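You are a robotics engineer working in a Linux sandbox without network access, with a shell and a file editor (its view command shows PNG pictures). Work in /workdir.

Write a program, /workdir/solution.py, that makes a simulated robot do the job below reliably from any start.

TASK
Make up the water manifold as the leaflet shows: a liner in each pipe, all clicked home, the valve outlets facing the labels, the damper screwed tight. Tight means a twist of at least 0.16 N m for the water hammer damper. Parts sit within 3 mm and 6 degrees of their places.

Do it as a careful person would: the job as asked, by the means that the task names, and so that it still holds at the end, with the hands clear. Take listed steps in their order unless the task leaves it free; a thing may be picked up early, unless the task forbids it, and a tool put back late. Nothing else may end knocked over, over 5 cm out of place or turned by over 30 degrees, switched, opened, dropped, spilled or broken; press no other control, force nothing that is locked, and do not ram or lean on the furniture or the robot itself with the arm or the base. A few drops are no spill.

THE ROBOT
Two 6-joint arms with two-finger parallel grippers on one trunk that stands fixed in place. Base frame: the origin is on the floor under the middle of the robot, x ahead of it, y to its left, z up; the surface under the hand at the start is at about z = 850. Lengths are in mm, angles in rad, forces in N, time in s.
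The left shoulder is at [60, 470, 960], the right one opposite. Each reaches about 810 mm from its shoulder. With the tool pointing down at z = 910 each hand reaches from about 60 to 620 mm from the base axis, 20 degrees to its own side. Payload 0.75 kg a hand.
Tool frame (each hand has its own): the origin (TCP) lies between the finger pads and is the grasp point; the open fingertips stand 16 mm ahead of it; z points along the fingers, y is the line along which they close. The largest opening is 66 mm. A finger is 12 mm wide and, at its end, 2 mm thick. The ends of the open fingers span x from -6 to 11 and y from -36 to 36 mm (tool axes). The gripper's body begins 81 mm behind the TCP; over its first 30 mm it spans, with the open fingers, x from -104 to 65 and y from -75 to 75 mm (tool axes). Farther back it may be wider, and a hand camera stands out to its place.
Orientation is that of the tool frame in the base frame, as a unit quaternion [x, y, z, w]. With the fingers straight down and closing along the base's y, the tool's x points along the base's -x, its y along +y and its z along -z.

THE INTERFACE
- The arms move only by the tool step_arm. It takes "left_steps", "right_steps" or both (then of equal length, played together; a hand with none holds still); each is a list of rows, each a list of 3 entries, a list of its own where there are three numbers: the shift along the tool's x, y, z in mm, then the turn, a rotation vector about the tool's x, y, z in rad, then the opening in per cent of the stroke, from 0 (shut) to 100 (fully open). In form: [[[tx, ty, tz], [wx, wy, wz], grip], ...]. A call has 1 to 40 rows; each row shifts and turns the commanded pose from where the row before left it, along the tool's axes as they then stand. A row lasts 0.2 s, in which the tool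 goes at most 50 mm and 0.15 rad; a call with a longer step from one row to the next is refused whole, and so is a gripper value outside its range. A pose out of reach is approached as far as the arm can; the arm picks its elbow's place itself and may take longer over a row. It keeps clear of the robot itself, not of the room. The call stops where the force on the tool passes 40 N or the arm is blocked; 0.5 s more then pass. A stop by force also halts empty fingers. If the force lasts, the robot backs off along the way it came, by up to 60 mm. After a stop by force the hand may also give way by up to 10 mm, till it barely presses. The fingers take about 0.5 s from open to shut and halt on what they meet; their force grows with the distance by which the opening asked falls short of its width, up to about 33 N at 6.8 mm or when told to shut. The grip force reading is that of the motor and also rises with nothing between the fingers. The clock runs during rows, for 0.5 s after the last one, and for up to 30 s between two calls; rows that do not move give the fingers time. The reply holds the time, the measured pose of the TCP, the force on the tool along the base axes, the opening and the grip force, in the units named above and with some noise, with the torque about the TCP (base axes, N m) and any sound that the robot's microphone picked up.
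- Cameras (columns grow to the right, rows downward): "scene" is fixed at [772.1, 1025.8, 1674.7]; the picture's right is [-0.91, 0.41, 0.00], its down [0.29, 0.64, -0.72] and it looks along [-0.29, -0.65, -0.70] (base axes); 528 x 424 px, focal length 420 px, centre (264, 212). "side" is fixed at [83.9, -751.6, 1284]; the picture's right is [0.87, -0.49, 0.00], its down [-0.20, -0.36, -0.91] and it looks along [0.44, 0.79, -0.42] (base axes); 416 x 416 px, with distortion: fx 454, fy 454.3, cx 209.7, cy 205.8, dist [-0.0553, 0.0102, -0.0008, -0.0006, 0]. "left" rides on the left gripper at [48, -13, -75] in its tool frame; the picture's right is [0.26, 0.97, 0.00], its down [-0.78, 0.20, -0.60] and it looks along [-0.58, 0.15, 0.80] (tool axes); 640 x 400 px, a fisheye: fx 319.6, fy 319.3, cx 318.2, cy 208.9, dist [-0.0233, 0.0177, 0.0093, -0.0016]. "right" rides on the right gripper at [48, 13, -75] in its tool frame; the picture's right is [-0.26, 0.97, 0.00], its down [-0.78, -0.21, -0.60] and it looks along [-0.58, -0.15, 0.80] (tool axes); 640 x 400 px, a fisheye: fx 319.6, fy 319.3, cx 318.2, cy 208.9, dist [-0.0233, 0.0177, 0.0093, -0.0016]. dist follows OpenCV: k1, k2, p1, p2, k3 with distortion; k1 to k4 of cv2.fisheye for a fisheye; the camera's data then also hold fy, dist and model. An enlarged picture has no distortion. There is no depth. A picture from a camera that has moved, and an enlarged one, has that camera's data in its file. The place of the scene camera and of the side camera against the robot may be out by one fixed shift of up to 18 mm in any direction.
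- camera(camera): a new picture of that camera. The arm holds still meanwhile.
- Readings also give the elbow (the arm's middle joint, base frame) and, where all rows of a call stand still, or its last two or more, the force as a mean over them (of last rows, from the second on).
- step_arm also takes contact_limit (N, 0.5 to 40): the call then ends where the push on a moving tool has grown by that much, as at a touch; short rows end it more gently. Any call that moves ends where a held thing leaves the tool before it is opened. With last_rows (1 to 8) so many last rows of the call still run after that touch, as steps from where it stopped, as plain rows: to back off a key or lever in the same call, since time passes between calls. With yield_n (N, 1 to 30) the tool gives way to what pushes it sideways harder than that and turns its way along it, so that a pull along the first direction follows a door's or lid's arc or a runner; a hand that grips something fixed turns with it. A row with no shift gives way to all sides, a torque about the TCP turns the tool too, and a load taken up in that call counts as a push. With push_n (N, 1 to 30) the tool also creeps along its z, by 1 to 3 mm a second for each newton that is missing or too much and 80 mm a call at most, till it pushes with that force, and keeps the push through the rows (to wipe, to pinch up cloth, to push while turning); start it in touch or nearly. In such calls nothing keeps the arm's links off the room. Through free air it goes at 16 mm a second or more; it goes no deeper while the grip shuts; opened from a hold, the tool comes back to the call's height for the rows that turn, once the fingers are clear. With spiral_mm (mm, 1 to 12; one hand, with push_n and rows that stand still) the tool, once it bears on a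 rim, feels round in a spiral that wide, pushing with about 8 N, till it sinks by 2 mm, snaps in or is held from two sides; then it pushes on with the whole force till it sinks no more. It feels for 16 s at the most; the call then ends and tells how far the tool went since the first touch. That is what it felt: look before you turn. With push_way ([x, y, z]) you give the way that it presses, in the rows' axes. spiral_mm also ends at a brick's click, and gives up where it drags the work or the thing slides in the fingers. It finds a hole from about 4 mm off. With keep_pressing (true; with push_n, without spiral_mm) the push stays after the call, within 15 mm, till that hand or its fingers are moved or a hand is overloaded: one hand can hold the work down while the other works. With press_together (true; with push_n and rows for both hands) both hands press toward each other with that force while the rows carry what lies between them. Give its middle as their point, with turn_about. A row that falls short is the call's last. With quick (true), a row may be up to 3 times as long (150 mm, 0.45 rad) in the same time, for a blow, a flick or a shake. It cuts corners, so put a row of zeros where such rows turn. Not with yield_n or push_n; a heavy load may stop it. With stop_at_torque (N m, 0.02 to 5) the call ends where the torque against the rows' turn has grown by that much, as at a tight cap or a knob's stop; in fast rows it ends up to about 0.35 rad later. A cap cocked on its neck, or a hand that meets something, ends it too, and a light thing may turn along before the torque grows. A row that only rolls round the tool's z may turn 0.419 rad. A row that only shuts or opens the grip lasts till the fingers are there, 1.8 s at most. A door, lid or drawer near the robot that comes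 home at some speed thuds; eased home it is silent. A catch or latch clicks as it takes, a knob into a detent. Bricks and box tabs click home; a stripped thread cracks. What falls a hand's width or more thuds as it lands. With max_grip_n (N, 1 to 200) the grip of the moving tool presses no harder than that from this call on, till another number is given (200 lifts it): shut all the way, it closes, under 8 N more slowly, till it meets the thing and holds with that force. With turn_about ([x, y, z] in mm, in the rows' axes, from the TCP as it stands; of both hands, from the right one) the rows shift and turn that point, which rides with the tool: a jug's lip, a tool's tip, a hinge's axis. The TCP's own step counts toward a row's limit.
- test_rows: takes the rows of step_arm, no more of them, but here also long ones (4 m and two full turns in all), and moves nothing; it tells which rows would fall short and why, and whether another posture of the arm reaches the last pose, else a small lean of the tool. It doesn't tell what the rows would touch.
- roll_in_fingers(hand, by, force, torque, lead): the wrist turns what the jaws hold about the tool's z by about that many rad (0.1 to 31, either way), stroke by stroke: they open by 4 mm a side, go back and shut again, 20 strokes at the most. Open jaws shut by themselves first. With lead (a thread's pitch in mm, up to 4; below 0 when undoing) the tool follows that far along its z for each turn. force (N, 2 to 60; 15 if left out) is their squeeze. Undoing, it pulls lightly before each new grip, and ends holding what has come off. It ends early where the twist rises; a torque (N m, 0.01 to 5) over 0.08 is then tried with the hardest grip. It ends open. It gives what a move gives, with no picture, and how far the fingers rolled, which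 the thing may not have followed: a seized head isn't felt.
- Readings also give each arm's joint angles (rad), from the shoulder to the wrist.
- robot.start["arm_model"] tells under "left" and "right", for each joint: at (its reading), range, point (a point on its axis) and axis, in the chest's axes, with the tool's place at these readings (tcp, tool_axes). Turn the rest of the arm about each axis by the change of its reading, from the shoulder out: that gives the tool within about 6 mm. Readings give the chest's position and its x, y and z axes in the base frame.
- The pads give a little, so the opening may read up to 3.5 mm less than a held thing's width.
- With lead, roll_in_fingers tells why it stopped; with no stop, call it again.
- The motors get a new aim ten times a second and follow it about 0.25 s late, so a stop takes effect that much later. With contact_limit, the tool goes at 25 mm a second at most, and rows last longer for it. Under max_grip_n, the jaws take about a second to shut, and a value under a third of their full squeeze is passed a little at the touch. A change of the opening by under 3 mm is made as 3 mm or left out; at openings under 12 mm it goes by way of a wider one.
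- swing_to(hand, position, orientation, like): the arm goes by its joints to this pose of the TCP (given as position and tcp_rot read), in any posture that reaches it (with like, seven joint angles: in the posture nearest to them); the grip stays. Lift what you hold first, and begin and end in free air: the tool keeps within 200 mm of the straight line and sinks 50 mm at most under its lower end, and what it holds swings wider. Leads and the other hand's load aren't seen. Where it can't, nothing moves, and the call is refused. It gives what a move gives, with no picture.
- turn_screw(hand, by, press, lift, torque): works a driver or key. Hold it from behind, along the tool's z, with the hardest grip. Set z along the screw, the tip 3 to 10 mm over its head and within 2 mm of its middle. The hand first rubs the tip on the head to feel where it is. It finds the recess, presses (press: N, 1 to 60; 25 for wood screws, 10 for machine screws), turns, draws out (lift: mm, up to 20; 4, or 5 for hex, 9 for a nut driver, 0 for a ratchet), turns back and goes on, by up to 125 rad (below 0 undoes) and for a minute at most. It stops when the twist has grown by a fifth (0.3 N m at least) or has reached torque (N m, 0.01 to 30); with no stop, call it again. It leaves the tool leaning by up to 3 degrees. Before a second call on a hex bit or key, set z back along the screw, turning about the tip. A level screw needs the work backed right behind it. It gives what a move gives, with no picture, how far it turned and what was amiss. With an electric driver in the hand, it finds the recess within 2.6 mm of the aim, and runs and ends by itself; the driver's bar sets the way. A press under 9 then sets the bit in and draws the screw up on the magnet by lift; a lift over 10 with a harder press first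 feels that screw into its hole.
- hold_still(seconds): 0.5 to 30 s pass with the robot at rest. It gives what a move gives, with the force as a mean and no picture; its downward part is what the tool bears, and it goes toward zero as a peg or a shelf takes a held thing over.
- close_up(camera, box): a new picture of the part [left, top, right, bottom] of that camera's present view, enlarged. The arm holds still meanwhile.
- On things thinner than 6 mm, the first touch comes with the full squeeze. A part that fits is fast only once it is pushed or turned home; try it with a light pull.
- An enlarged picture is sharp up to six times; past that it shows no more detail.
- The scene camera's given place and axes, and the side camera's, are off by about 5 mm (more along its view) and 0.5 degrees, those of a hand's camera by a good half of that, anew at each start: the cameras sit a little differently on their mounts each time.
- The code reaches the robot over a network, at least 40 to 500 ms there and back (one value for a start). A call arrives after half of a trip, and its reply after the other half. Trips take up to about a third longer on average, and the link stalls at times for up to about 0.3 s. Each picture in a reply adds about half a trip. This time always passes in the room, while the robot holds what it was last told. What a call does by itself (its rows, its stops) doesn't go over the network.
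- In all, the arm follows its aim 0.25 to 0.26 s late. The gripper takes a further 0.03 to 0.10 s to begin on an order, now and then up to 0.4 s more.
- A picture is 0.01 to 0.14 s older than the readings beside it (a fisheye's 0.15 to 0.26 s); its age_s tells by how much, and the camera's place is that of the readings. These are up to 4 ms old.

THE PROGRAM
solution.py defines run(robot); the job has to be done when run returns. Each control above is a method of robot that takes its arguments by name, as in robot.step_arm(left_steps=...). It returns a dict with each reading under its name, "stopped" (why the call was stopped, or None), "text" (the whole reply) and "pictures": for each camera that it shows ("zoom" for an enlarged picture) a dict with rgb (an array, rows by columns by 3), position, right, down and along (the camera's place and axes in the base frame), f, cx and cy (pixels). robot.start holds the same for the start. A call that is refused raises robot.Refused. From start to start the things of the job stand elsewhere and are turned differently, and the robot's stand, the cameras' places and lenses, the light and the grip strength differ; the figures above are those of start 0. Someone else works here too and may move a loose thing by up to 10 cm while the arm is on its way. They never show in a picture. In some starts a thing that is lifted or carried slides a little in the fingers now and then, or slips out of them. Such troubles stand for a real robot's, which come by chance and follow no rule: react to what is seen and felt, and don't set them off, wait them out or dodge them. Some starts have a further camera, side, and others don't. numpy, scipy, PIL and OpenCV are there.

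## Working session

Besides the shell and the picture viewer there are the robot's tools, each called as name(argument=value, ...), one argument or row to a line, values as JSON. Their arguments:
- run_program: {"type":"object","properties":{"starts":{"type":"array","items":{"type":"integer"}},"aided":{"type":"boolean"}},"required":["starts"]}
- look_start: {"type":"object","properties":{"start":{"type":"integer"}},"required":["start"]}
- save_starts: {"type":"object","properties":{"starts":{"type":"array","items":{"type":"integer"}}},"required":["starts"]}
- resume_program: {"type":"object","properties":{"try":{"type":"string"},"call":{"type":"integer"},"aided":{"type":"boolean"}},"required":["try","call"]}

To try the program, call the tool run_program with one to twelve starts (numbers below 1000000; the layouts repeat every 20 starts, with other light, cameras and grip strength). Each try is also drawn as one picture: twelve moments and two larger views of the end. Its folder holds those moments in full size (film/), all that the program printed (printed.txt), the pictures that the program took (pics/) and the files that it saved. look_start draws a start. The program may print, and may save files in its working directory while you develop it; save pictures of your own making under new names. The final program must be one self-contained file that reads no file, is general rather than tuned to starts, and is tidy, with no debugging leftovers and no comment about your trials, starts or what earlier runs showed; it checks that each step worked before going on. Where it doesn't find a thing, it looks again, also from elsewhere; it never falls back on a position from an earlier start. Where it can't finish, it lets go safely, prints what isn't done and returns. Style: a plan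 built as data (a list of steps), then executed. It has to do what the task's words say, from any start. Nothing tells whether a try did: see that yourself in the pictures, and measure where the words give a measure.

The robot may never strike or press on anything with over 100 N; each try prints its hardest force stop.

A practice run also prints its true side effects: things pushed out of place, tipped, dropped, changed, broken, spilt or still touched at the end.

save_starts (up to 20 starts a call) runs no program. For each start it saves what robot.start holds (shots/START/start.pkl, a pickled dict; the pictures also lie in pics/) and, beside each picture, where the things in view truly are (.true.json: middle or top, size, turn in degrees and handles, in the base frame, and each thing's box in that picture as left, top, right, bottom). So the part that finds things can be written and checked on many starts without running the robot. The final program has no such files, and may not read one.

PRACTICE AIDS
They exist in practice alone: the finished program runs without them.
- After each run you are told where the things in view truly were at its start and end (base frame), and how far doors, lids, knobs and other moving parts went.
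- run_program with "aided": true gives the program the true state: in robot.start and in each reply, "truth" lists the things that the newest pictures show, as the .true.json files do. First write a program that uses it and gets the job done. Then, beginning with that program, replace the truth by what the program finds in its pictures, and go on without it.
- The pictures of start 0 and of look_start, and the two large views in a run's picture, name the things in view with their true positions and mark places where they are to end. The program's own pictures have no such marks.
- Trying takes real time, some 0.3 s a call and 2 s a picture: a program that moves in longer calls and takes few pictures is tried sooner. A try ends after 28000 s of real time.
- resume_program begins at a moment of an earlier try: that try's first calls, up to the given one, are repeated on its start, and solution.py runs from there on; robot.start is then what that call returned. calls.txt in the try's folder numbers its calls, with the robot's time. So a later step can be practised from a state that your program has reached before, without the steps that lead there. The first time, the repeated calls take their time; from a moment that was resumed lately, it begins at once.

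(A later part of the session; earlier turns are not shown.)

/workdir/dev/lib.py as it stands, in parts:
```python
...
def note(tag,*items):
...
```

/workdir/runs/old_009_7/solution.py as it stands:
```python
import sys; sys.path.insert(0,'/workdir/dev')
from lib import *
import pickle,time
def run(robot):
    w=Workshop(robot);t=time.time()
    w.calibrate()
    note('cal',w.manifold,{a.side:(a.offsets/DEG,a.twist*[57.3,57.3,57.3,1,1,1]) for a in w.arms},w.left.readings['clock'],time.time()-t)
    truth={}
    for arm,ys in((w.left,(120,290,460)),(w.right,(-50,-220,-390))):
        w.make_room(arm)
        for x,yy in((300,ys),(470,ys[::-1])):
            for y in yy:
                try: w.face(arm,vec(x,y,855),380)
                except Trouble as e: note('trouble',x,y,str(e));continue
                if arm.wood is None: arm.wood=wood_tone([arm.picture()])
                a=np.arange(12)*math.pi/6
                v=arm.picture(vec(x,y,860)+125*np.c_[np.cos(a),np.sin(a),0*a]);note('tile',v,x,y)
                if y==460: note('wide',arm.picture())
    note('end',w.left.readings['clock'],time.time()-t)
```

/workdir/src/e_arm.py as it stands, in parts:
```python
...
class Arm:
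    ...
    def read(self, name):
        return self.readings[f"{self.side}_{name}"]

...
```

```bash
cd /workdir/src && cat j_handling.py
```

```text
# ---------------------------------------------------------------- picking up, handing over, setting down

FINGERTIPS = vec(1.7, 0, FINGERTIP)
SPARE = 16.0        # where there is room, the jaws open this much wider than the part


@dataclass(frozen=True)
class Part:
    """Where on its axis a part may be pinched (best first) from its top, side or foot, and how it is fitted."""
    width: float
    depth: float            # how far it goes into or onto what is under it
    top: tuple
    side: tuple
    foot: tuple = ()
    aside: float = 1.2      # from the tool's axis toward the middle of the pads

    @property
    def pinch(self):
        """The spot between the pads that holds it, tool axes."""
        return vec(self.aside, 0, 8)


PARTS = {
    "damper": Part(32.0, 13.0, top=(62,), side=(36,), aside=0.0),
    "long pipe": Part(15.0, 22.0, top=(113,), side=(60, 35, 85, 110), foot=(12,)),
    "short pipe": Part(15.0, 22.0, top=(69,), side=(35, 50, 15, 70), foot=(12,)),
    "pipe stub": Part(15.0, 22.0, top=(45,), side=(16, 42, 8, 50, 24, 34), foot=(10,)),
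    "liner": Part(14.0, 25.0, top=(26, 29), side=(5, 1, 17, 12), foot=(-1,)),
    "valve": Part(25.0, 22.2, top=(33, 37), side=(11, 7)),
    "stop end": Part(25.0, 22.2, top=(20, 24), side=(6, 2, 23, 14), foot=(3, 0)),
    **{f"{colour} wheel": Part(32.5, 11.4, top=(15, 20), side=(9,), foot=(11,)) for colour in ("blue", "green", "yellow")},
}


def style_of(pitch):
    """How a part is held whose axis makes that angle with the way back along the fingers."""
    return "top" if pitch < 45 * DEG else "foot" if pitch > 135 * DEG else "side"


def pitch_in_hand(thing):
    return angle(thing.seat[:3, 2], -Z)


def detour(part, by_fitter, style, height):
    """The work that is left after a hand has taken a part like that: it is to be held from its top by the fitter."""
    if style == "top":
        return 0 if by_fitter else 4.5
    if by_fitter:
        return 6 if style == "side" and part.foot and height >= part.foot[0] + 18 else 8
    return 3 if height <= part.top[0] - 14 else 7.5


def level_frame(thing):
    """A frame at the thing's middle with the base's axes, in the thing's frame."""
    return frame(thing.pose[:3, :3].T, thing.shape.middle)


@dataclass
class Hold:
    """A way to take a resting part: the jaws close across its axis."""
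    thing: Thing
    arm: Arm
    yaw: float
    lean: float             # about the line along which the jaws close
    tilt: float             # about a lying part's axis
    height: float = 0.0
    opening: float = STROKE

    @property
    def rotation(self):
        pose = self.thing.pose
        bearing = heading(pose[:3, 2]) if not stands(pose) else heading(pose[:3, 0]) if self.thing.kind == "valve" else 0
        return turn(Z * (bearing + self.yaw * DEG)) @ turn(X * self.tilt * DEG) @ turn(Y * self.lean * DEG) @ DOWN

    def shortfall(self, floor):
        """How far the fingers have to stay back from a full pinch, so as not to go under the floor."""
        tips = (FINGER_POINTS[:6] + Y * self.opening / 2 - PARTS[self.thing.kind].pinch) * vec(1, 1, 1, 1, -1, 1).reshape(2, 1, 3)
        rotation = self.rotation
        return max(0, (carry(self.thing.pose, Z * self.height)[2] + (tips @ rotation[2]).min() - floor) / rotation[2, 2])

    def tool(self, floor, back=0.0):
        grip = frame(self.rotation, carry(self.thing.pose, Z * self.height))
        return grip @ frame(None, -PARTS[self.thing.kind].pinch - Z * (back + self.shortfall(floor)))


def possible_holds(shop, thing):
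    """(cost, hold) for each way of taking the thing, whatever reach and room may allow."""
    part, upright = PARTS[thing.kind], stands(thing.pose)
    arms = [arm for arm in shop.arms if norm(thing.middle - arm.chain.points[1]) < 720]
    yaws = range(0, 360, 15 if upright and thing.kind != "valve" else 180)
    for way in itertools.product(arms, yaws, (0, 8, -8, 16, -16, 25, -25), (0,) if upright else (0, 12, -12, 24, -24)):
        arm, yaw, lean, tilt = way
        rotation = Hold(thing, *way).rotation
        axis = thing.pose[:3, 2] @ rotation
        style = style_of(angle(axis, -Z))
        cost = 0.045 * abs(lean) + 0.06 * abs(tilt) + 0.3 * min(angle(axis, -Z), abs(angle(axis, -Z) - math.pi / 2))
        cost += 2 * thing.failures + 2.5 * thing.tried_before(rotation)
        if style == "side" and axis[0] < 0 or style == "top" and thing.kind == "valve" and yaw == 0:
            cost += 0.7     # the camera would be on the far side from the top or the outlet
        if style == "top" and axis[0] > 0.1:
            cost += 2 * axis[0] + 9 * (axis[0] > 0.3 and thing.shape.length > 50)       # it would see the part end on
        for rank, height in enumerate(getattr(part, style)):
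            yield cost + 0.25 * rank + detour(part, arm is shop.fitter, style, height), Hold(thing, *way, height)


def best_hold(shop, thing, crowding):
    """The cheapest hold of the thing: (cost, hold, joint angles for a look on the way in)."""
    best, floor = (math.inf, None, None), thing.points[:, 2].min()
    bodies = {PARTS[thing.kind].width + spare: extra for spare, extra in ((SPARE, 0), (10, 0.4), (5, 1.2))}
    bodies = [(opening, extra, np.vstack([hand_points(opening) - Z * back for back in (0, 25, 60)])) for opening, extra in bodies.items()]
    for cost, hold in sorted(possible_holds(shop, thing), key=lambda entry: entry[0]):
        if cost >= best[0]:
            break
        arm, hold.opening = hold.arm, bodies[-1][0]
        joints = arm.reach(hold.tool(floor))
        above = None if joints is None else next(
            (q for q in (arm.reach(hold.tool(floor, back)) for back in (80, 55)) if q is not None), None)
        if above is None or abs(above[5] - joints[5]) > 1:
            continue
        cost += arm.strain(joints) + 0.03 * np.abs(above - arm.joints).max()
        for opening, extra, body in bodies:
            option = replace(hold, opening=opening)
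            total = cost + extra + 0.8 * max(0, option.shortfall(floor) - 3) ** 2
            if total < best[0]:
                best = min(best, (total + crowding(arm.points_at(joints, body)), option, above), key=lambda entry: entry[0])
    return best


def end_for_end(thing):
    middle = frame(None, thing.shape.middle)
    return thing.pose @ middle @ frame(turn(X * math.pi)) @ inverse(middle)


def close_view(shop, arm, thing, border):
    view = arm.picture(carry(thing.pose, showing(thing.kind, thing.pose).skin[0][::9]), border)
    view.screens = shop.screens(but=[thing])
    return view


def resting_prior(thing, shift):
    return spread((1, 1, 8) if stands(thing.pose) else (4, 4, 7), (shift, shift, 2.5), level_frame(thing))


def inspect(shop, arm, thing, reach):
    """Measure a resting part from close by, and make sure of which end is which."""
    view, shape = close_view(shop, arm, thing, reach + 5), showing(thing.kind, thing.pose)
    guesses = [thing]
    if thing.kind in ("liner", "stop end") or "pipe" in thing.kind and not stands(thing.pose):
        guesses.append(Thing(thing.kind, end_for_end(thing)))
    fits = [fit_part(view, shape, guess.pose, resting_prior(guess, reach / 2), reach, tries=12, doubt=0.03 * (guess is not thing))
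            for guess in guesses]
    fit = best_fit(fits)
    note("inspect", view, fit, thing.kind, tw(inverse(thing.pose) @ fit.pose), [round(f.support, 2) for f in fits])
    if fit.support < 0.45:
        shop.lose(thing)
        raise Trouble(f"the {thing.kind} is not where it was seen")
    moved = angle(fit.pose[:3, 2], thing.pose[:3, 2]) > 15 * DEG or norm(fit.pose[:3, 3] - thing.pose[:3, 3]) > 9
    thing.pose = fit.pose
    return not moved


def feel_in(shop, hold, back):
    """Bring the open fingers round the part, up to so far back; note the place if they meet something else."""
    arm, thing = hold.arm, hold.thing
    if not arm.approach(hold.tool(thing.points[:, 2].min(), back)):
        note("blocked", arm.miss(hold.tool(thing.points[:, 2].min(), back))[3:], arm.read("torque"), arm.read("contact_force"), arm.pose[:3, 1])
        finger = box_points((-12, arm.opening / 2, 4), (12, arm.opening / 2 + 8, FINGERTIP), 1.5)
        shop.touched.add_points(carry(arm.pose, np.vstack([finger, finger * (1, -1, 1)])))
        arm.glide(arm.pose @ frame(None, -Z * 35))
        raise Trouble(f"a finger met something beside the {thing.kind}")


def pick(shop, kind):
    """Take a loose part of that kind, with the hand and in the way that suit best."""
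    for _ in range(4):
        rated = [(*best_hold(shop, thing, shop.crowding([thing])), thing) for thing in candidates(shop, kind)]
        cost, hold, above, thing = min(rated, key=lambda entry: entry[0])
        if hold is None or thing.failures > 4:
            shop.lose(thing)
            raise Trouble(f"no hand gets at the {kind}")
        arm = hold.arm
        note("hold", kind, thing.middle, arm.side, style_of(angle(thing.pose[:3, 2], -hold.rotation[:, 2])), hold.yaw, hold.lean, hold.tilt, hold.height, hold.opening, cost)
        thing.failures += 1
        thing.tried.append(hold.rotation)
        shop.make_room(arm)
        arm.aim_opening(hold.opening)
        shop.travel(arm, above)
        if inspect(shop, arm, thing, 12):
            feel_in(shop, hold, 24)
            if inspect(shop, arm, thing, 4):
                break
        thing.tried.pop()
    else:
        raise Trouble(f"the {kind} does not look the same twice")
    feel_in(shop, hold, 0)
    arm.relax(FINGERTIPS, 5)
    take(arm, thing)
    thing.start_afresh()
    arm.rise(50 if stands(thing.pose) else 35, 15)
    measure_seat(arm)


def take(arm, thing):
    """Shut the jaws on the thing, or open them again if they meet something else."""
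    width, opening = PARTS[thing.kind].width, arm.opening
    arm.set_opening(0)
    note("take", thing.kind, arm.opening, arm.read("grasp_force"), arm.read("contact_force"))
    if not width - 7.5 < arm.opening < width + 3:
        arm.set_opening(opening)
        raise Trouble(f"the jaws did not get the {thing.kind}")
    arm.held, arm.held_width = thing, arm.opening
    thing.holder, thing.seat = arm, inverse(arm.pose) @ thing.pose


def let_go(arm):
    thing, arm.held = arm.held, None
    thing.pose, thing.holder = arm.pose @ thing.seat, None
    arm.set_opening(arm.opening + SPARE)


def squared_up(seat, pinch):
    """The seat with the part's axis midway between the pads, and a frame there with z along that axis."""
    spot = carry(seat, Z * carry(inverse(seat), pinch)[2])
    axis = unit(seat[:3, 2] * (1, 0, 1))
    seat = frame(turn_onto(seat[:3, 2], axis), spot * (1, 0, 1)) @ frame(None, -spot) @ seat
    return seat, inverse(seat) @ frame(np.c_[np.cross(Y, axis), Y, axis], spot * (1, 0, 1))


def measure_seat(arm):
    """See how the held part sits in the fingers now."""
    thing, fits = arm.held, []
    if not arm.still_holds():
        raise Trouble(f"the {thing.kind} has slipped out")
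    thing.pose = arm.pose @ thing.seat
    view = arm.picture(thing.points[::9], 10)
    guesses = [thing.pose] + [end_for_end(thing)] * ("pipe" in thing.kind)
    for wide, (turned, guess), drop in itertools.product((1, 2.5), enumerate(guesses), (0, 5, 11)):
        if wide > 1 and best_fit(fits).support > 0.78:
            break
        seat, about = squared_up(inverse(arm.pose) @ shifted(guess, -Z * drop), PARTS[thing.kind].pinch)
        prior = spread((1.5, 3.5 * wide, 5 * wide), (2.5 * wide, 1.2, 3 * wide), about)
        fits.append(fit_part(view, thing.shape.aloft(), arm.pose @ seat, prior, 4, tries=3 if drop else 12,
                             doubt=0.004 * drop + 0.03 * (wide - 1) + 0.08 * turned))
    fit = best_fit(fits)
    note("seat", view, fit, thing.kind, tw(thing.seat), (inverse(arm.pose) @ fit.pose)[:3, 3] - thing.seat[:3, 3], (inverse(arm.pose) @ fit.pose)[:3, 2])
    if fit.support < 0.45:
        thing.failures += 1
        raise Trouble(f"the {thing.kind} does not sit as expected in the fingers")
    thing.pose, thing.seat, thing.quality = fit.pose, inverse(arm.pose) @ fit.pose, max(thing.quality, fit.support)


def coaxial(rotation, thing, height, back=0.0):
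    """The tool pose nearest in turn to the given one that pinches the thing from one end at that height."""
    axis = thing.pose[:3, 2]
    rotation = turn_onto(rotation[:, 2], axis * np.sign(rotation[:, 2] @ axis)) @ rotation
    return frame(rotation, carry(thing.pose, Z * height)) @ frame(None, -PARTS[thing.kind].pinch - Z * back)


def plan_meeting(shop, giver, end):
    """How one hand offers its part's top or foot to the other: (its tool's pose, the other tool's turn, height)."""
    thing, taker = giver.held, shop.other(giver)
    part, offered, toward = PARTS[thing.kind], inverse(thing.seat), np.sign(taker.chain.points[1, 1])
    giving, taking = hand_points(giver.opening + SPARE), hand_points(part.width + SPARE)
    fingers = cKDTree(carry(offered, np.vstack([giving, hand_points(giver.opening)])))
    flip = np.eye(3) if end == "top" else turn(X * math.pi)
    spins = (0, math.pi) if thing.kind == "valve" else heading(offered[:3, 1]) + np.arange(4) * math.pi / 2
    grasps = []
    for (rank, height), spin in itertools.product(enumerate(getattr(part, end)), spins):
        grasp = coaxial(turn(Z * spin) @ flip @ DOWN, Thing(thing.kind, np.eye(4)), height)
        gap = fingers.query(carry(grasp, np.vstack([taking, hand_points(part.width - 2)])))[0].min()
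        if gap > 3.5:
            grasps.append((0.4 * rank + 0.5 * max(0, 9 - gap) + 0.5 * (thing.kind == "valve" and spin == 0), grasp, height))
    airspace, options = shop.airspace().grown(24), []
    for (x, y, z), bearing, slope, roll in itertools.product(
            ((330, -70, 1010), (330, -70, 1060), (290, -30, 1110), (330, 40, 1010), (290, 40, 1060)) if grasps else (),
            (70, 90, 110, 130), (0, 30, 60), range(0, 360, 30)):
        rotation = turn(Z * toward * bearing * DEG) @ turn(Y * (90 - slope) * DEG) @ turn(Z * roll * DEG) @ flip
        pose = frame(rotation, (x, y * toward, z)) @ frame(None, -Z * thing.shape.length * (end == "foot"))
        ends = [giver.reach(pose @ offered @ frame(None, -Z * back)) for back in (0, 70)]
        if not all(q is not None and airspace.gap(giver.points_at(q, giving)) > 24 for q in ends) or norm(ends[0] - ends[1]) > 1:
            continue
        for cost, grasp, height in grasps:
            both = [taker.reach(pose @ grasp @ frame(None, -Z * back)) for back in (0, 70)]
            if all(q is not None and airspace.gap(taker.points_at(q, taking)) > 10 for q in both) and norm(both[0] - both[1]) < 1:
                cost += giver.strain(ends[0]) + taker.strain(both[0]) + z / 200 - slope / 100 + 0.3 * (y > 0)
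                options.append((cost, pose @ offered, (pose @ grasp)[:3, :3], height))
    note("meeting", end, len(grasps), len(options), *([min(options, key=lambda option: option[0])[1][:3, 2:].T] if options else []))
    return min(options, key=lambda option: option[0])[1:] if options else None


def hand_over(shop, giver, meeting):
    """The other hand takes the part from this one."""
    taker, thing = shop.other(giver), giver.held
    offer, rotation, height = meeting
    thing.failures += 1
    shop.make_room(giver)
    shop.travel(giver, giver.reach(offer))
    measure_seat(giver)
    airspace = shop.airspace()
    airspace.add_points(np.vstack([thing.points, carry(giver.pose, hand_points(giver.opening))]))
    taker.aim_opening(PARTS[thing.kind].width + SPARE)
    shop.travel(taker, taker.reach(coaxial(rotation, thing, height, 70)), airspace)
    try:
        for back, reach in ((26, 12), (0, 4)):
            view = taker.picture(thing.points[::9], reach + 3)
            fit = fit_part(view, thing.shape.aloft(), thing.pose, spread(1.5, reach / 2, level_frame(thing)), reach, tries=10)
            note("taker", view, fit, thing.kind, tw(inverse(thing.pose) @ fit.pose))
            if fit.support < 0.4 or not giver.still_holds():
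                raise Trouble(f"the {taker.side} hand does not see the {thing.kind} in the other")
            thing.pose = fit.pose
            taker.glide(coaxial(rotation, thing, height, back), 15)
            taker.settle(coaxial(rotation, thing, height, back))
        take(taker, thing)
    except Trouble:
        taker.glide(coaxial(rotation, thing, height, 70))
        shop.park(taker)
        raise
    giver.held = None
    thing.start_afresh()
    giver.set_opening(giver.opening + SPARE)
    giver.glide(giver.pose @ frame(None, -Z * 70))
    shop.park(giver)
    measure_seat(taker)


def holding(thing, axis, yaw):
    """The turn of the tool that gives the held part's axis that slope, with the fingers as far down as can be."""
    now = DOWN @ thing.seat[:3, 2]
    wanted = Z * axis if axis else unit(now * (1, 1, 0))
    return turn(Z * yaw) @ turn_onto(now, wanted) @ DOWN


def resting_tool(shop, thing, rotation, spot):
    """The tool pose with that turn in which the held part, or else a fingertip, touches the bench at the spot."""
    points = np.vstack([carry(thing.seat, thing.shape.skin[0]), FINGER_POINTS]) @ rotation.T
    middle = rotation @ carry(thing.seat, thing.shape.middle)
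    return frame(rotation, np.r_[spot - middle[:2], shop.level - points[:, 2].min()])


def free_spots(shop, arm):
    """(cost, spot) for the best few free places that this arm reaches, and the other one nearly."""
    taken = shop.relief().merged(shop.clutter)
    free = (taken.heights < shop.level + 3).astype(np.uint8)
    free[:taken.cells(vec(FRONT_EDGE + 15, 0))[0]] = 0
    room, spots, best = cv2.distanceTransform(free, cv2.DIST_L2, 3) * Relief.CELL, [], []
    for spot in np.mgrid[230:480:10, -200:200:10].reshape(2, -1).T:
        own, other = (norm(spot - a.chain.points[1, :2]) for a in (arm, shop.other(arm)))
        if own < 600 and other < 650 and room[taken.cells(spot)] > 18:
            spots.append((60 / min(room[taken.cells(spot)], 70) + max(0, own - 550) / 40 + max(0, other - 550) / 60, spot))
    for cost, spot in sorted(spots, key=lambda entry: entry[0]):
        if all(norm(spot - other) > 20 for _, other in best):
            best.append((cost, spot))
    return best[:12]


def set_down(shop, arm):
    """Put the held part where it is easily taken again: upright if it is held by an end, else lying."""
    thing, tip = arm.held, PARTS[arm.held.kind].pinch
    axis = {"top": 1, "side": 0, "foot": -1}[style_of(pitch_in_hand(thing))]
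    crowding, body, options = shop.crowding(), np.vstack([hand_points(arm.opening + SPARE), *arm.load_points()]), []
    for (cost, spot), yaw in itertools.product(free_spots(shop, arm), np.arange(0, 360, 30) * DEG):
        tool = resting_tool(shop, thing, holding(thing, axis, yaw), spot)
        joints = arm.reach(tool)
        if joints is not None and arm.reach(shifted(tool, Z * 35)) is not None:
            options.append((cost + arm.strain(joints) + crowding(arm.points_at(joints, body)), yaw, spot, tool @ thing.seat))
    if not options:
        raise Lost("there is no free place to put a part down")
    options.sort(key=lambda option: option[0])
    options = list({tuple(option[2]): option for option in options[::-1]}.values()) if axis else options[:30]
    cost, yaw, spot, _ = min(options, key=lambda option: option[0] + best_hold(shop, Thing(thing.kind, option[3]), crowding)[0])
    note("set down", thing.kind, arm.side, axis, spot, yaw / DEG, cost)
    shop.make_room(arm)
    shop.travel(arm, arm.reach(shifted(resting_tool(shop, thing, holding(thing, axis, yaw), spot), Z * 30)))
    if thing.failures < 3:
        measure_seat(arm)
    lower(arm, resting_tool(shop, thing, holding(thing, axis, yaw), spot), tip, 9, 3)
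    let_go(arm)
    thing.pose = shifted(thing.pose, Z * (shop.level - thing.points[:, 2].min()))
    thing.start_afresh()
    arm.rise(45)


def lower(arm, goal, tip, depth, tolerance):
    """Come down on the goal and feel on past it; whether the tip (tool axes) went that much deeper unhindered."""
    level = carry(goal, tip)
    arm.glide(shifted(goal, Z * 10), 15)
    friction, waits = arm.push, 0
    for _ in range(40):
        off = carry(arm.pose, tip) - level
        note("lower", off, arm.read("contact_force"), arm.miss(goal)[:3] / DEG)
        if off[2] < -depth:
            return True
        if off[2] > 4:
            friction = max(friction, min(arm.push, 14))
        if arm.push > max(friction, 3) + 6.5:
            return False
        waiting = -0.5 < off[2] < 5 and norm(off[:2]) > tolerance * (1 + waits / 8) and waits < 12
        waits += waiting
        shift = -off * (1, 1, 0) * (0.7 if off[2] > -1 else 0.3) - Z * (0 if waiting else 2.2)
        slant = arm.miss(goal)[:3] * 0.7 * (np.abs(arm.miss(goal)[:3]) > 0.7 * DEG)
        if arm.play([np.r_[slant, shift @ arm.pose[:3, :3] - np.cross(slant, tip)]])["stopped"]:
            raise Trouble(f"the {arm.side} hand was stopped")
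    return False


def bring(shop, kind):
    """Get a part of that kind into the fitter's hand, held by its top."""
    for _ in range(9):
        arm = next((arm for arm in shop.arms if arm.held is not None), None)
        if arm is None:
            pick(shop, kind)
            continue
        thing, pitch = arm.held, pitch_in_hand(arm.held)
        if thing.failures < 2:
            if arm is shop.fitter and pitch < (12 if kind == "damper" else 35) * DEG:
                return thing
            if style_of(pitch) in (("side",) if arm is shop.fitter else ("side", "foot")):
                meeting = plan_meeting(shop, arm, "foot" if arm is shop.fitter else "top")
                if meeting is not None:
                    hand_over(shop, arm, meeting)
                    continue
        set_down(shop, arm)
    raise Trouble(f"the {kind} could not be taken by its top")
```

```bash
cd /workdir/src && cat k_fitting.py
```

```text
# ---------------------------------------------------------------- fitting parts

TIGHT = 0.21        # N m beyond the joint's friction; at least 0.16 is asked
WRIST_WOUND, WRIST_SPENT = 2.7, -1.6    # the last joint's angle at the start and at the end of a screwing stroke


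def over_port(manifold, port, height):
    return carry(manifold, (0, PORTS[port] * PORT_PITCH, height))


def fitter_for(shop, spot):
    """The arm that reaches that spot with its fingers straight down, the left one if both do."""
    return next((arm for arm in shop.arms
                 if arm.reach(frame(turn(Z * heading(spot - arm.chain.points[1])) @ DOWN, spot)) is not None), None)


def find_manifold_again(shop):
    shop.move_manifold(on_bench(spot_manifold(shop)[1].pose, shop.level))


def nearer_place(shop, port):
    """A pose for the manifold, close to its present one and clear of other things, in which a hand reaches the port."""
    crowding, options = shop.crowding(but=[MANIFOLD]), []
    board = box_points(MANIFOLD.board.low + Z * 6, MANIFOLD.board.high - Z * 11, 4)
    for x, y, yaw in itertools.product(range(-36, 1, 4), range(-24, 25, 4), range(-8, 9, 2)):
        pose = shop.manifold @ frame(turn(Z * yaw * DEG), (x, y, 0))
        if fitter_for(shop, over_port(pose, port, PORT_TOP + 105)) is not None and carry(pose, board)[:, 0].min() > FRONT_EDGE:
            options.append((crowding(carry(pose, board)) + math.hypot(x, y) / 12 + abs(y) / 20 + abs(yaw) / 5, pose))
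    if not options:
        raise Lost(f"no hand reaches the {port} port")
    return min(options, key=lambda option: option[0])[1]


def slide_manifold(shop, pose):
    """Take the manifold by its tube between two ports and draw it to the given pose."""
    arm, crowding, options = shop.left, shop.crowding(but=[MANIFOLD]), []
    for yaw in (math.pi / 2, -math.pi / 2):
        grip = shop.manifold @ frame(turn(Z * yaw) @ DOWN, MANIFOLD.HANDHOLD)
        joints = arm.reach(shifted(grip, Z * 60))
        if joints is not None:
            options.append((crowding(carry(grip, hand_points(STROKE))) + arm.strain(joints), grip, joints))
    if not options:
        raise Lost("the manifold is out of reach")
    _, grip, joints = min(options, key=lambda option: option[0])
    shop.make_room(arm)
    arm.aim_opening(50)
    shop.travel(arm, joints)
    if arm.approach(grip):
        arm.set_opening(0)
        start, goal, sent = arm.pose, pose @ inverse(shop.manifold) @ arm.pose, np.zeros(6)
        for _ in range(9):
            row = arm.miss(goal) * (0, 0, 1, 1, 1, 0)
            row /= max(1, norm(row[3:]) / 8)
            note("draw", arm.miss(goal)[3:], arm.miss(goal)[:3] / DEG, arm.read("contact_force"), arm.opening)
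            if norm(row[3:]) < 2.5 or arm.play([row])["stopped"]:
                break
            sent += row
        arm.play([(to_twist(inverse(start) @ arm.pose) - sent) * (0, 0, 1, 1, 1, 0)])
        arm.set_opening(50)
    arm.rise(60)
    find_manifold_again(shop)
    note("drawn", tw(inverse(pose) @ shop.manifold))


def choose_fitter(shop, port):
    """Settle which hand works on that port, after drawing the manifold nearer if neither reaches it."""
    for _ in range(4):
        fitter = fitter_for(shop, over_port(shop.manifold, port, PORT_TOP + 85))
        if fitter is not None:
            shop.fitter = fitter
            return
        if any(arm.held for arm in shop.arms):
            set_down(shop, next(arm for arm in shop.arms if arm.held))
        slide_manifold(shop, nearer_place(shop, port))
    raise Lost(f"no hand reaches the {port} port")


def mouth_height(stack):
    return stack[-1].place[2, 3] + stack[-1].shape.length if stack else PORT_TOP


def target_of(shop, port):
    """The shape and pose of what the next part on that port goes into or onto."""
    stack = shop.stacks[port]
    if not stack:
        return MANIFOLD.boss if port == "damper" else MANIFOLD.collet, shop.manifold @ frame(None, Y * PORTS[port] * PORT_PITCH)
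    if stack[-1].kind == "liner":
        return LINED[stack[0].kind].above(stack[0].shape.length - 12), stack[0].pose
    return stack[-1].shape.aloft().above(stack[-1].shape.length - (30 if stack[-1].kind == "valve" else 12)), stack[-1].pose


def upright_tool(shop, thing, yaw, foot):
    """The tool pose that holds the part upright with its foot there; a valve's outlet faces the labels."""
    if thing.kind == "valve":
        yaw = heading(-shop.manifold[:3, 0]) - heading(holding(thing, 1, 0) @ thing.seat[:3, 0])
    rotation = holding(thing, 1, yaw)
    return frame(rotation, foot - rotation @ thing.seat[:3, 3])


def lookouts(arm, thing, tool, mouth):
    """(cost, shift in tool axes) for places a little above the tool's, from which the camera sees the mouth past the part."""
    ring, found = circle(mouth, 12 if "pipe" in thing.kind or thing.kind == "damper" else 8, 16), {}
    across = unit(tool[:3, 1] * (1, 1, 0))
    for rise, x, y in itertools.product((25, 13), range(-48, 49, 6), range(-30, 31, 6)):
        shift = Z * rise + np.cross(across, Z) * x + across * y
        view = arm.lens_view(shifted(tool, shift))
        view.screens = [(thing.shape, shifted(tool, shift) @ thing.seat)]
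        seen = view.sees(np.vstack([ring, 1.4 * (ring - mouth) + mouth])).mean()
        option = (6 * (1 - seen) + math.hypot(x, y) / 25 + (rise < 20), shift @ tool[:3, :3])
        found[rise, np.sign(y)] = min(option, found.get((rise, np.sign(y)), option), key=lambda option: option[0])
    return list(found.values())


def best_yaw(shop, port, thing, mouth):
    """How to turn the hand for fitting, and joint angles from which the camera sees the target."""
    arm, depth, options = shop.fitter, PARTS[thing.kind].depth, []
    crowding, body = shop.crowding(but=shop.stacks[port]), np.vstack([hand_points(arm.opening + SPARE), *arm.load_points()])
    places = lookouts(arm, thing, upright_tool(shop, thing, 0, mouth), mouth)
    for yaw in np.arange(0, 360, 360 if thing.kind == "valve" else 15) * DEG:
        tool = upright_tool(shop, thing, yaw, mouth)
        home, above = (arm.reach(shifted(tool, Z * height)) for height in (-depth, 10))
        if home is None or above is None:
            continue
        cost = crowding(arm.points_at(home, hand_points(arm.opening + SPARE))) + arm.strain(home) + 0.6 * thing.tried_before(tool[:3, :3])
        cost += -0.3 * arm.handed * home[5] if thing.kind == "damper" else 0.1 * abs(wrap(yaw))
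        for extra, shift in places:
            joints = arm.reach(tool @ frame(None, shift))
            if joints is not None and np.abs(joints - home).max() < 1:
                options.append((cost + extra + crowding(arm.points_at(joints, body)), yaw, joints))
    if not options:
        thing.failures = 2
        raise Trouble(f"the {thing.kind} cannot be brought to its place as it is held")
    note("yaw", min(options, key=lambda option: option[0])[1] / DEG, min(option[0] for option in options), *min(places, key=lambda p: p[0]))
    return min(options, key=lambda option: option[0])[1:]


def start_in(shop, port, thing):
    """Bring the held part's foot into or onto its place; the tool pose with the foot at the mouth."""
    arm, stack = shop.fitter, shop.stacks[port]
    mouth = over_port(shop.manifold, port, mouth_height(stack))
    yaw, joints = best_yaw(shop, port, thing, mouth)
    shop.make_room(arm)
    shop.travel(arm, joints)
    measure_seat(arm)
    shape, pose = target_of(shop, port)
    view = arm.picture(circle(mouth, 14 if thing.kind == "liner" else 20), 4)
    view.screens = [(thing.shape, thing.pose), *shop.stack_screens(but=stack)]
    at_mouth = frame(None, carry(inverse(pose), mouth))
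    fit = fit_part(view, shape, pose, spread((0.4, 0.4, 3), (3, 3, 0.8), at_mouth), 6, tries=6)
    note("target", view, fit, shape, tw(inverse(pose @ at_mouth) @ fit.pose @ at_mouth))
    goal = upright_tool(shop, thing, yaw, (fit.pose @ at_mouth)[:3, 3])
    thing.tried.append(goal[:3, :3])
    if fit.support < 0.4 or fit.count < 20:
        thing.failures += len(thing.tried) > 2
        find_manifold_again(shop)
        raise Trouble(f"the place for the {thing.kind} was not where it had been")
    if not lower(arm, goal, thing.seat[:3, 3], 3.8, 0.6):
        thing.failures += len(thing.tried) > 1
        arm.rise(20, 10)
        raise Trouble(f"the {thing.kind} met the rim")
    thing.place = frame(turn(Z * math.pi), over_port(np.eye(4), port, mouth_height(stack) - PARTS[thing.kind].depth))
    thing.start_afresh()
    stack.append(thing)
    return goal


def leave_in_place(shop, arm):
    thing = arm.held
    arm.relax(thing.seat[:3, 3])
    let_go(arm)
    thing.pose = shop.manifold @ thing.place
    arm.rise(45)


def press(arm, goal, tip, most, snaps):
    """Push the tip (tool axes) straight down from the goal, harder by steps, till a further snap is heard."""
    for _ in range(16):
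        if arm.snaps > snaps or arm.push > most - 2:
            break
        point = carry(arm.pose, tip)
        row = 0.3 * arm.miss(shifted(goal, Z * (point - carry(goal, tip))[2])) + arm.give(point, -Z * min(5, most - arm.push))
        reply = arm.play([row])
        note("press", carry(arm.pose, tip) - carry(goal, tip), arm.read("contact_force"), arm.snaps - snaps)
        if reply["stopped"]:
            break


def sink(arm, goal, depth):
    arm.play(arm.rows_through(arm.line_to(shifted(goal, -Z * depth)), 8) + [STILL])


def press_on(shop, port, thing):
    """Fit a push-fit part and press it till it snaps."""
    arm, snaps = shop.fitter, shop.fitter.snaps
    goal = start_in(shop, port, thing)
    sink(arm, goal, PARTS[thing.kind].depth - 4)
    press(arm, goal, thing.seat[:3, 3], 34, snaps)
    leave_in_place(shop, arm)
    thing.fast = arm.snaps > snaps


def drop_in(shop, port, thing):
    """Put a liner into its pipe as far as the fingers can follow; it slides home by itself."""
    arm = shop.fitter
    goal = start_in(shop, port, thing)
    sink(arm, goal, max((goal[:3, :3] @ (FINGERTIPS - thing.seat[:3, 3]))[2] - 4, 6))
    leave_in_place(shop, arm)
    thing.fast = True


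def push_home(shop, thing):
    """Press a part that is not yet home down with the fingertips."""
    arm, snaps = shop.fitter, shop.fitter.snaps
    height, opening = (VALVE_SHOULDER, 10) if thing.kind == "valve" else (thing.shape.length, 0)
    crowding, body, options = shop.crowding(but=[thing]), hand_points(opening), []
    for yaw in np.arange(0, 360, 30) * DEG:
        goal = frame(turn(Z * yaw) @ DOWN, carry(thing.pose, Z * height)) @ frame(None, -FINGERTIPS)
        joints = arm.reach(shifted(goal, Z * 25))
        if joints is not None:
            options.append((crowding(carry(shifted(goal, Z * 8), body)) + arm.strain(joints), goal, joints))
    if not options:
        raise Trouble(f"the top of the {thing.kind} is out of reach")
    _, goal, joints = min(options, key=lambda option: option[0])
    shop.make_room(arm)
    arm.aim_opening(opening)
    shop.travel(arm, joints)
    lower(arm, goal, FINGERTIPS, 1, 0.8)
    press(arm, goal, FINGERTIPS, 38, snaps)
    arm.relax(FINGERTIPS)
    arm.rise(35)
    thing.fast |= arm.snaps > snaps


def roll(arm, axis, by, **options):
    """Turn the tool clockwise about the z axis of the given frame (tool axes)."""
    return arm.play([adjoint(axis) @ np.r_[-Z * by, 0, 0, 0], STILL], **options)


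def screw_stroke(arm, axis, twists):
    """Turn the held damper as far as the wrist goes, with a light push; whether it became tight."""
    arm.play([arm.give(carry(arm.pose, arm.held.seat[:3, 3]), -Z * max(0, 9 - arm.push))])
    for _ in range(6):
        if arm.wound < WRIST_SPENT:
            break
        stopped = roll(arm, axis, 0.9, stop_at_torque=0.15)["stopped"]
        note("roll", arm.joints[5], arm.pose[:3, 3], arm.read("contact_force"), arm.read("torque"), bool(stopped))
        if not stopped:
            twists.append(arm.read("torque")[2])
        elif tighten(arm, axis, np.median(twists) if twists else 0.08):
            return True
    return False


def tighten(arm, axis, friction):
    """Turn on in small steps; whether the twist rose to TIGHT and stayed there."""
    firm = 0
    for _ in range(10):
        roll(arm, axis, 0.045)
        firm += arm.read("torque")[2] > friction + TIGHT
        note("tighten", arm.joints[5], arm.read("torque")[2], friction)
        if firm == 3:
            return True
    return False


def screw_in(shop, port, thing):
    """Start the damper in its port, then screw it home."""
    start_in(shop, port, thing)
    screw_stroke(shop.fitter, thing.seat, [])
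    leave_in_place(shop, shop.fitter)
    thing.pose = shifted(thing.pose, Z * 8)
    screw_home(shop, thing)


def screw_home(shop, thing):
    """Screw the damper tight stroke by stroke, each with a new look and a new grip on its axis."""
    arm, twists, height = shop.fitter, [], 52
    joints = arm.reach(coaxial(DOWN, thing, height))
    if joints is None:
        raise Trouble("the damper is out of reach")
    shop.make_room(arm)
    arm.aim_opening(STROKE)
    shop.travel(arm, np.r_[joints[:5], arm.handed * WRIST_WOUND])
    for _ in range(9):
        view = close_view(shop, arm, thing, 8)
        fit = fit_part(view, thing.shape.aloft().above(13), thing.pose, spread((0.4, 0.4, 15), (3, 3, 2.5)), 6, tries=9)
        note("regrip", view, fit, thing.kind, fit.pose[:3, 3] - thing.pose[:3, 3], fit.pose[:3, 3] - carry(shop.manifold, thing.place[:3, 3]))
        if fit.support < 0.45:
            break
        thing.pose = frame(None, fit.pose[:3, 3])
        arm.settle(coaxial(arm.pose[:3, :3], thing, height), 0.7)
        take(arm, thing)
        thing.fast = screw_stroke(arm, frame(DOWN), twists)
        arm.relax(np.zeros(3))
        arm.held, thing.holder = None, None
        arm.set_opening(STROKE)
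        if thing.fast:
            break
        roll(arm, frame(DOWN), arm.wound - WRIST_WOUND)
    arm.rise(60)


# ---------------------------------------------------------------- checking

def look_at_port(shop, port, top):
    """Look at a port from the labels' side; the manifold's pose as this camera sees it."""
    arm, along = shop.left, PORTS[port] * PORT_PITCH
    wanted = shop.manifold[:3, :3] @ unit(vec(0.55, -0.2, -0.8))
    arm.aim_opening(STROKE)
    shop.face(arm, carry(shop.manifold, (-10, along, 0.7 * top)), 150 + 0.6 * top, lambda sight: 2 * angle(sight, wanted), (0, -20, 20))
    middle = float(np.clip(along, -60, 60))
    view = arm.picture(carry(shop.manifold, [(x, middle + y, z) for x, z in ((-55, 18), (12, 75)) for y in (-90, 90)]), 8)
    view.screens = shop.stack_screens()
    base = fit_edges([view], MANIFOLD, shop.manifold, spread((0.5, 0.5, 2), (4, 4, 2)), 8, 2)
    note("base", view, base, tw(inverse(shop.manifold) @ base.pose))
    if base.support < 0.5:
        find_manifold_again(shop)
        raise Trouble("the manifold has moved")
    shop.move_manifold(on_bench(base.pose, shop.level))
    return base.pose


def measure_fitted(shop, port):
    """The twist by which the top part on that port is off its place, or None if it is not there."""
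    stack = shop.stacks[port]
    thing = stack[-1]
    base = look_at_port(shop, port, mouth_height(stack))
    place = base @ thing.place
    hidden = PARTS[thing.kind].depth if thing is stack[0] or thing.kind == "liner" else -1
    view = shop.left.picture(carry(place, thing.shape.above(hidden - 6).skin[0][::9]), 14)
    view.screens = shop.stack_screens(but=stack)
    fits = [fit_part(view, thing.shape.aloft().above(hidden - proud), shifted(place, Z * proud),
                     spread((1.2, 1.2, 6), (0.5, 0.5, 3)), doubt=0.004 * proud) for proud in (0, 4, 8, 12)]
    fit = max(fits, key=lambda fit: fit.support - fit.doubt)
    note("fitted", view, fit, thing.shape.above(hidden), thing.kind, tw(inverse(place) @ fit.pose), [round(f.support, 2) for f in fits], thing.fast)
    if thing.kind == "liner":
        lined, bare = (fit_part(view, shape.aloft().above(stack[0].shape.length - 6), base @ stack[0].place, spread(0.3, 0.8), 2, tries=6)
                       for shape in (LINED[stack[0].kind], stack[0].shape))
        note("lined", view, lined, LINED[stack[0].kind].above(stack[0].shape.length - 6), bare)
        if lined.support > max(bare.support, 0.6):
            return np.zeros(6)
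        if bare.support > fit.support:
            return None
    return to_twist(inverse(place) @ fit.pose) if fit.support > 0.45 else None


def check(shop, step):
    """Make sure that the step's part sits in its place and is fast there; help it home if it is not."""
    thing = shop.stacks[step.port][-1]
    off = measure_fitted(shop, step.port)
    if off is None:
        shop.lose(thing)
        raise Trouble(f"the {thing.kind} is not in its place")
    if off[5] < 3 and (thing.fast or thing.failures >= 2):
        if thing.kind == "valve" and abs(off[2]) > 6 * DEG:
            print(f"{step}: its outlet looks turned by {abs(off[2]) / DEG:.0f} degrees")
        return
    thing.failures += 1
    thing.pose = shifted(thing.pose, Z * off[5])
    step.remedy(shop, thing)
    raise Trouble(f"the {thing.kind} was not yet home")
```

```bash
cd /workdir && cat > dev/build.py <<'EOF'
"""concatenate the sources into one file without the development log"""
import glob,re,sys
text=''.join(open(f).read() for f in sorted(glob.glob('/workdir/src/*.py')))
lines=[l for l in text.split('\n') if not re.match(r'\s*note\(',l)]
text='\n'.join(lines)
assert 'note(' not in text and 'checkpoint' not in text
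compile(text,'solution.py','exec')
open(sys.argv[1] if len(sys.argv)>1 else '/workdir/solution.py','w').write(text)
print(len(lines),'lines')
EOF
python3 dev/build.py /tmp/s.py; cp dev/sol_dev.py solution.py; cat solution.py; cp -r src src_027
```

```text
2615 lines
import sys; sys.path.insert(0,'/workdir/dev')
from lib import *
```

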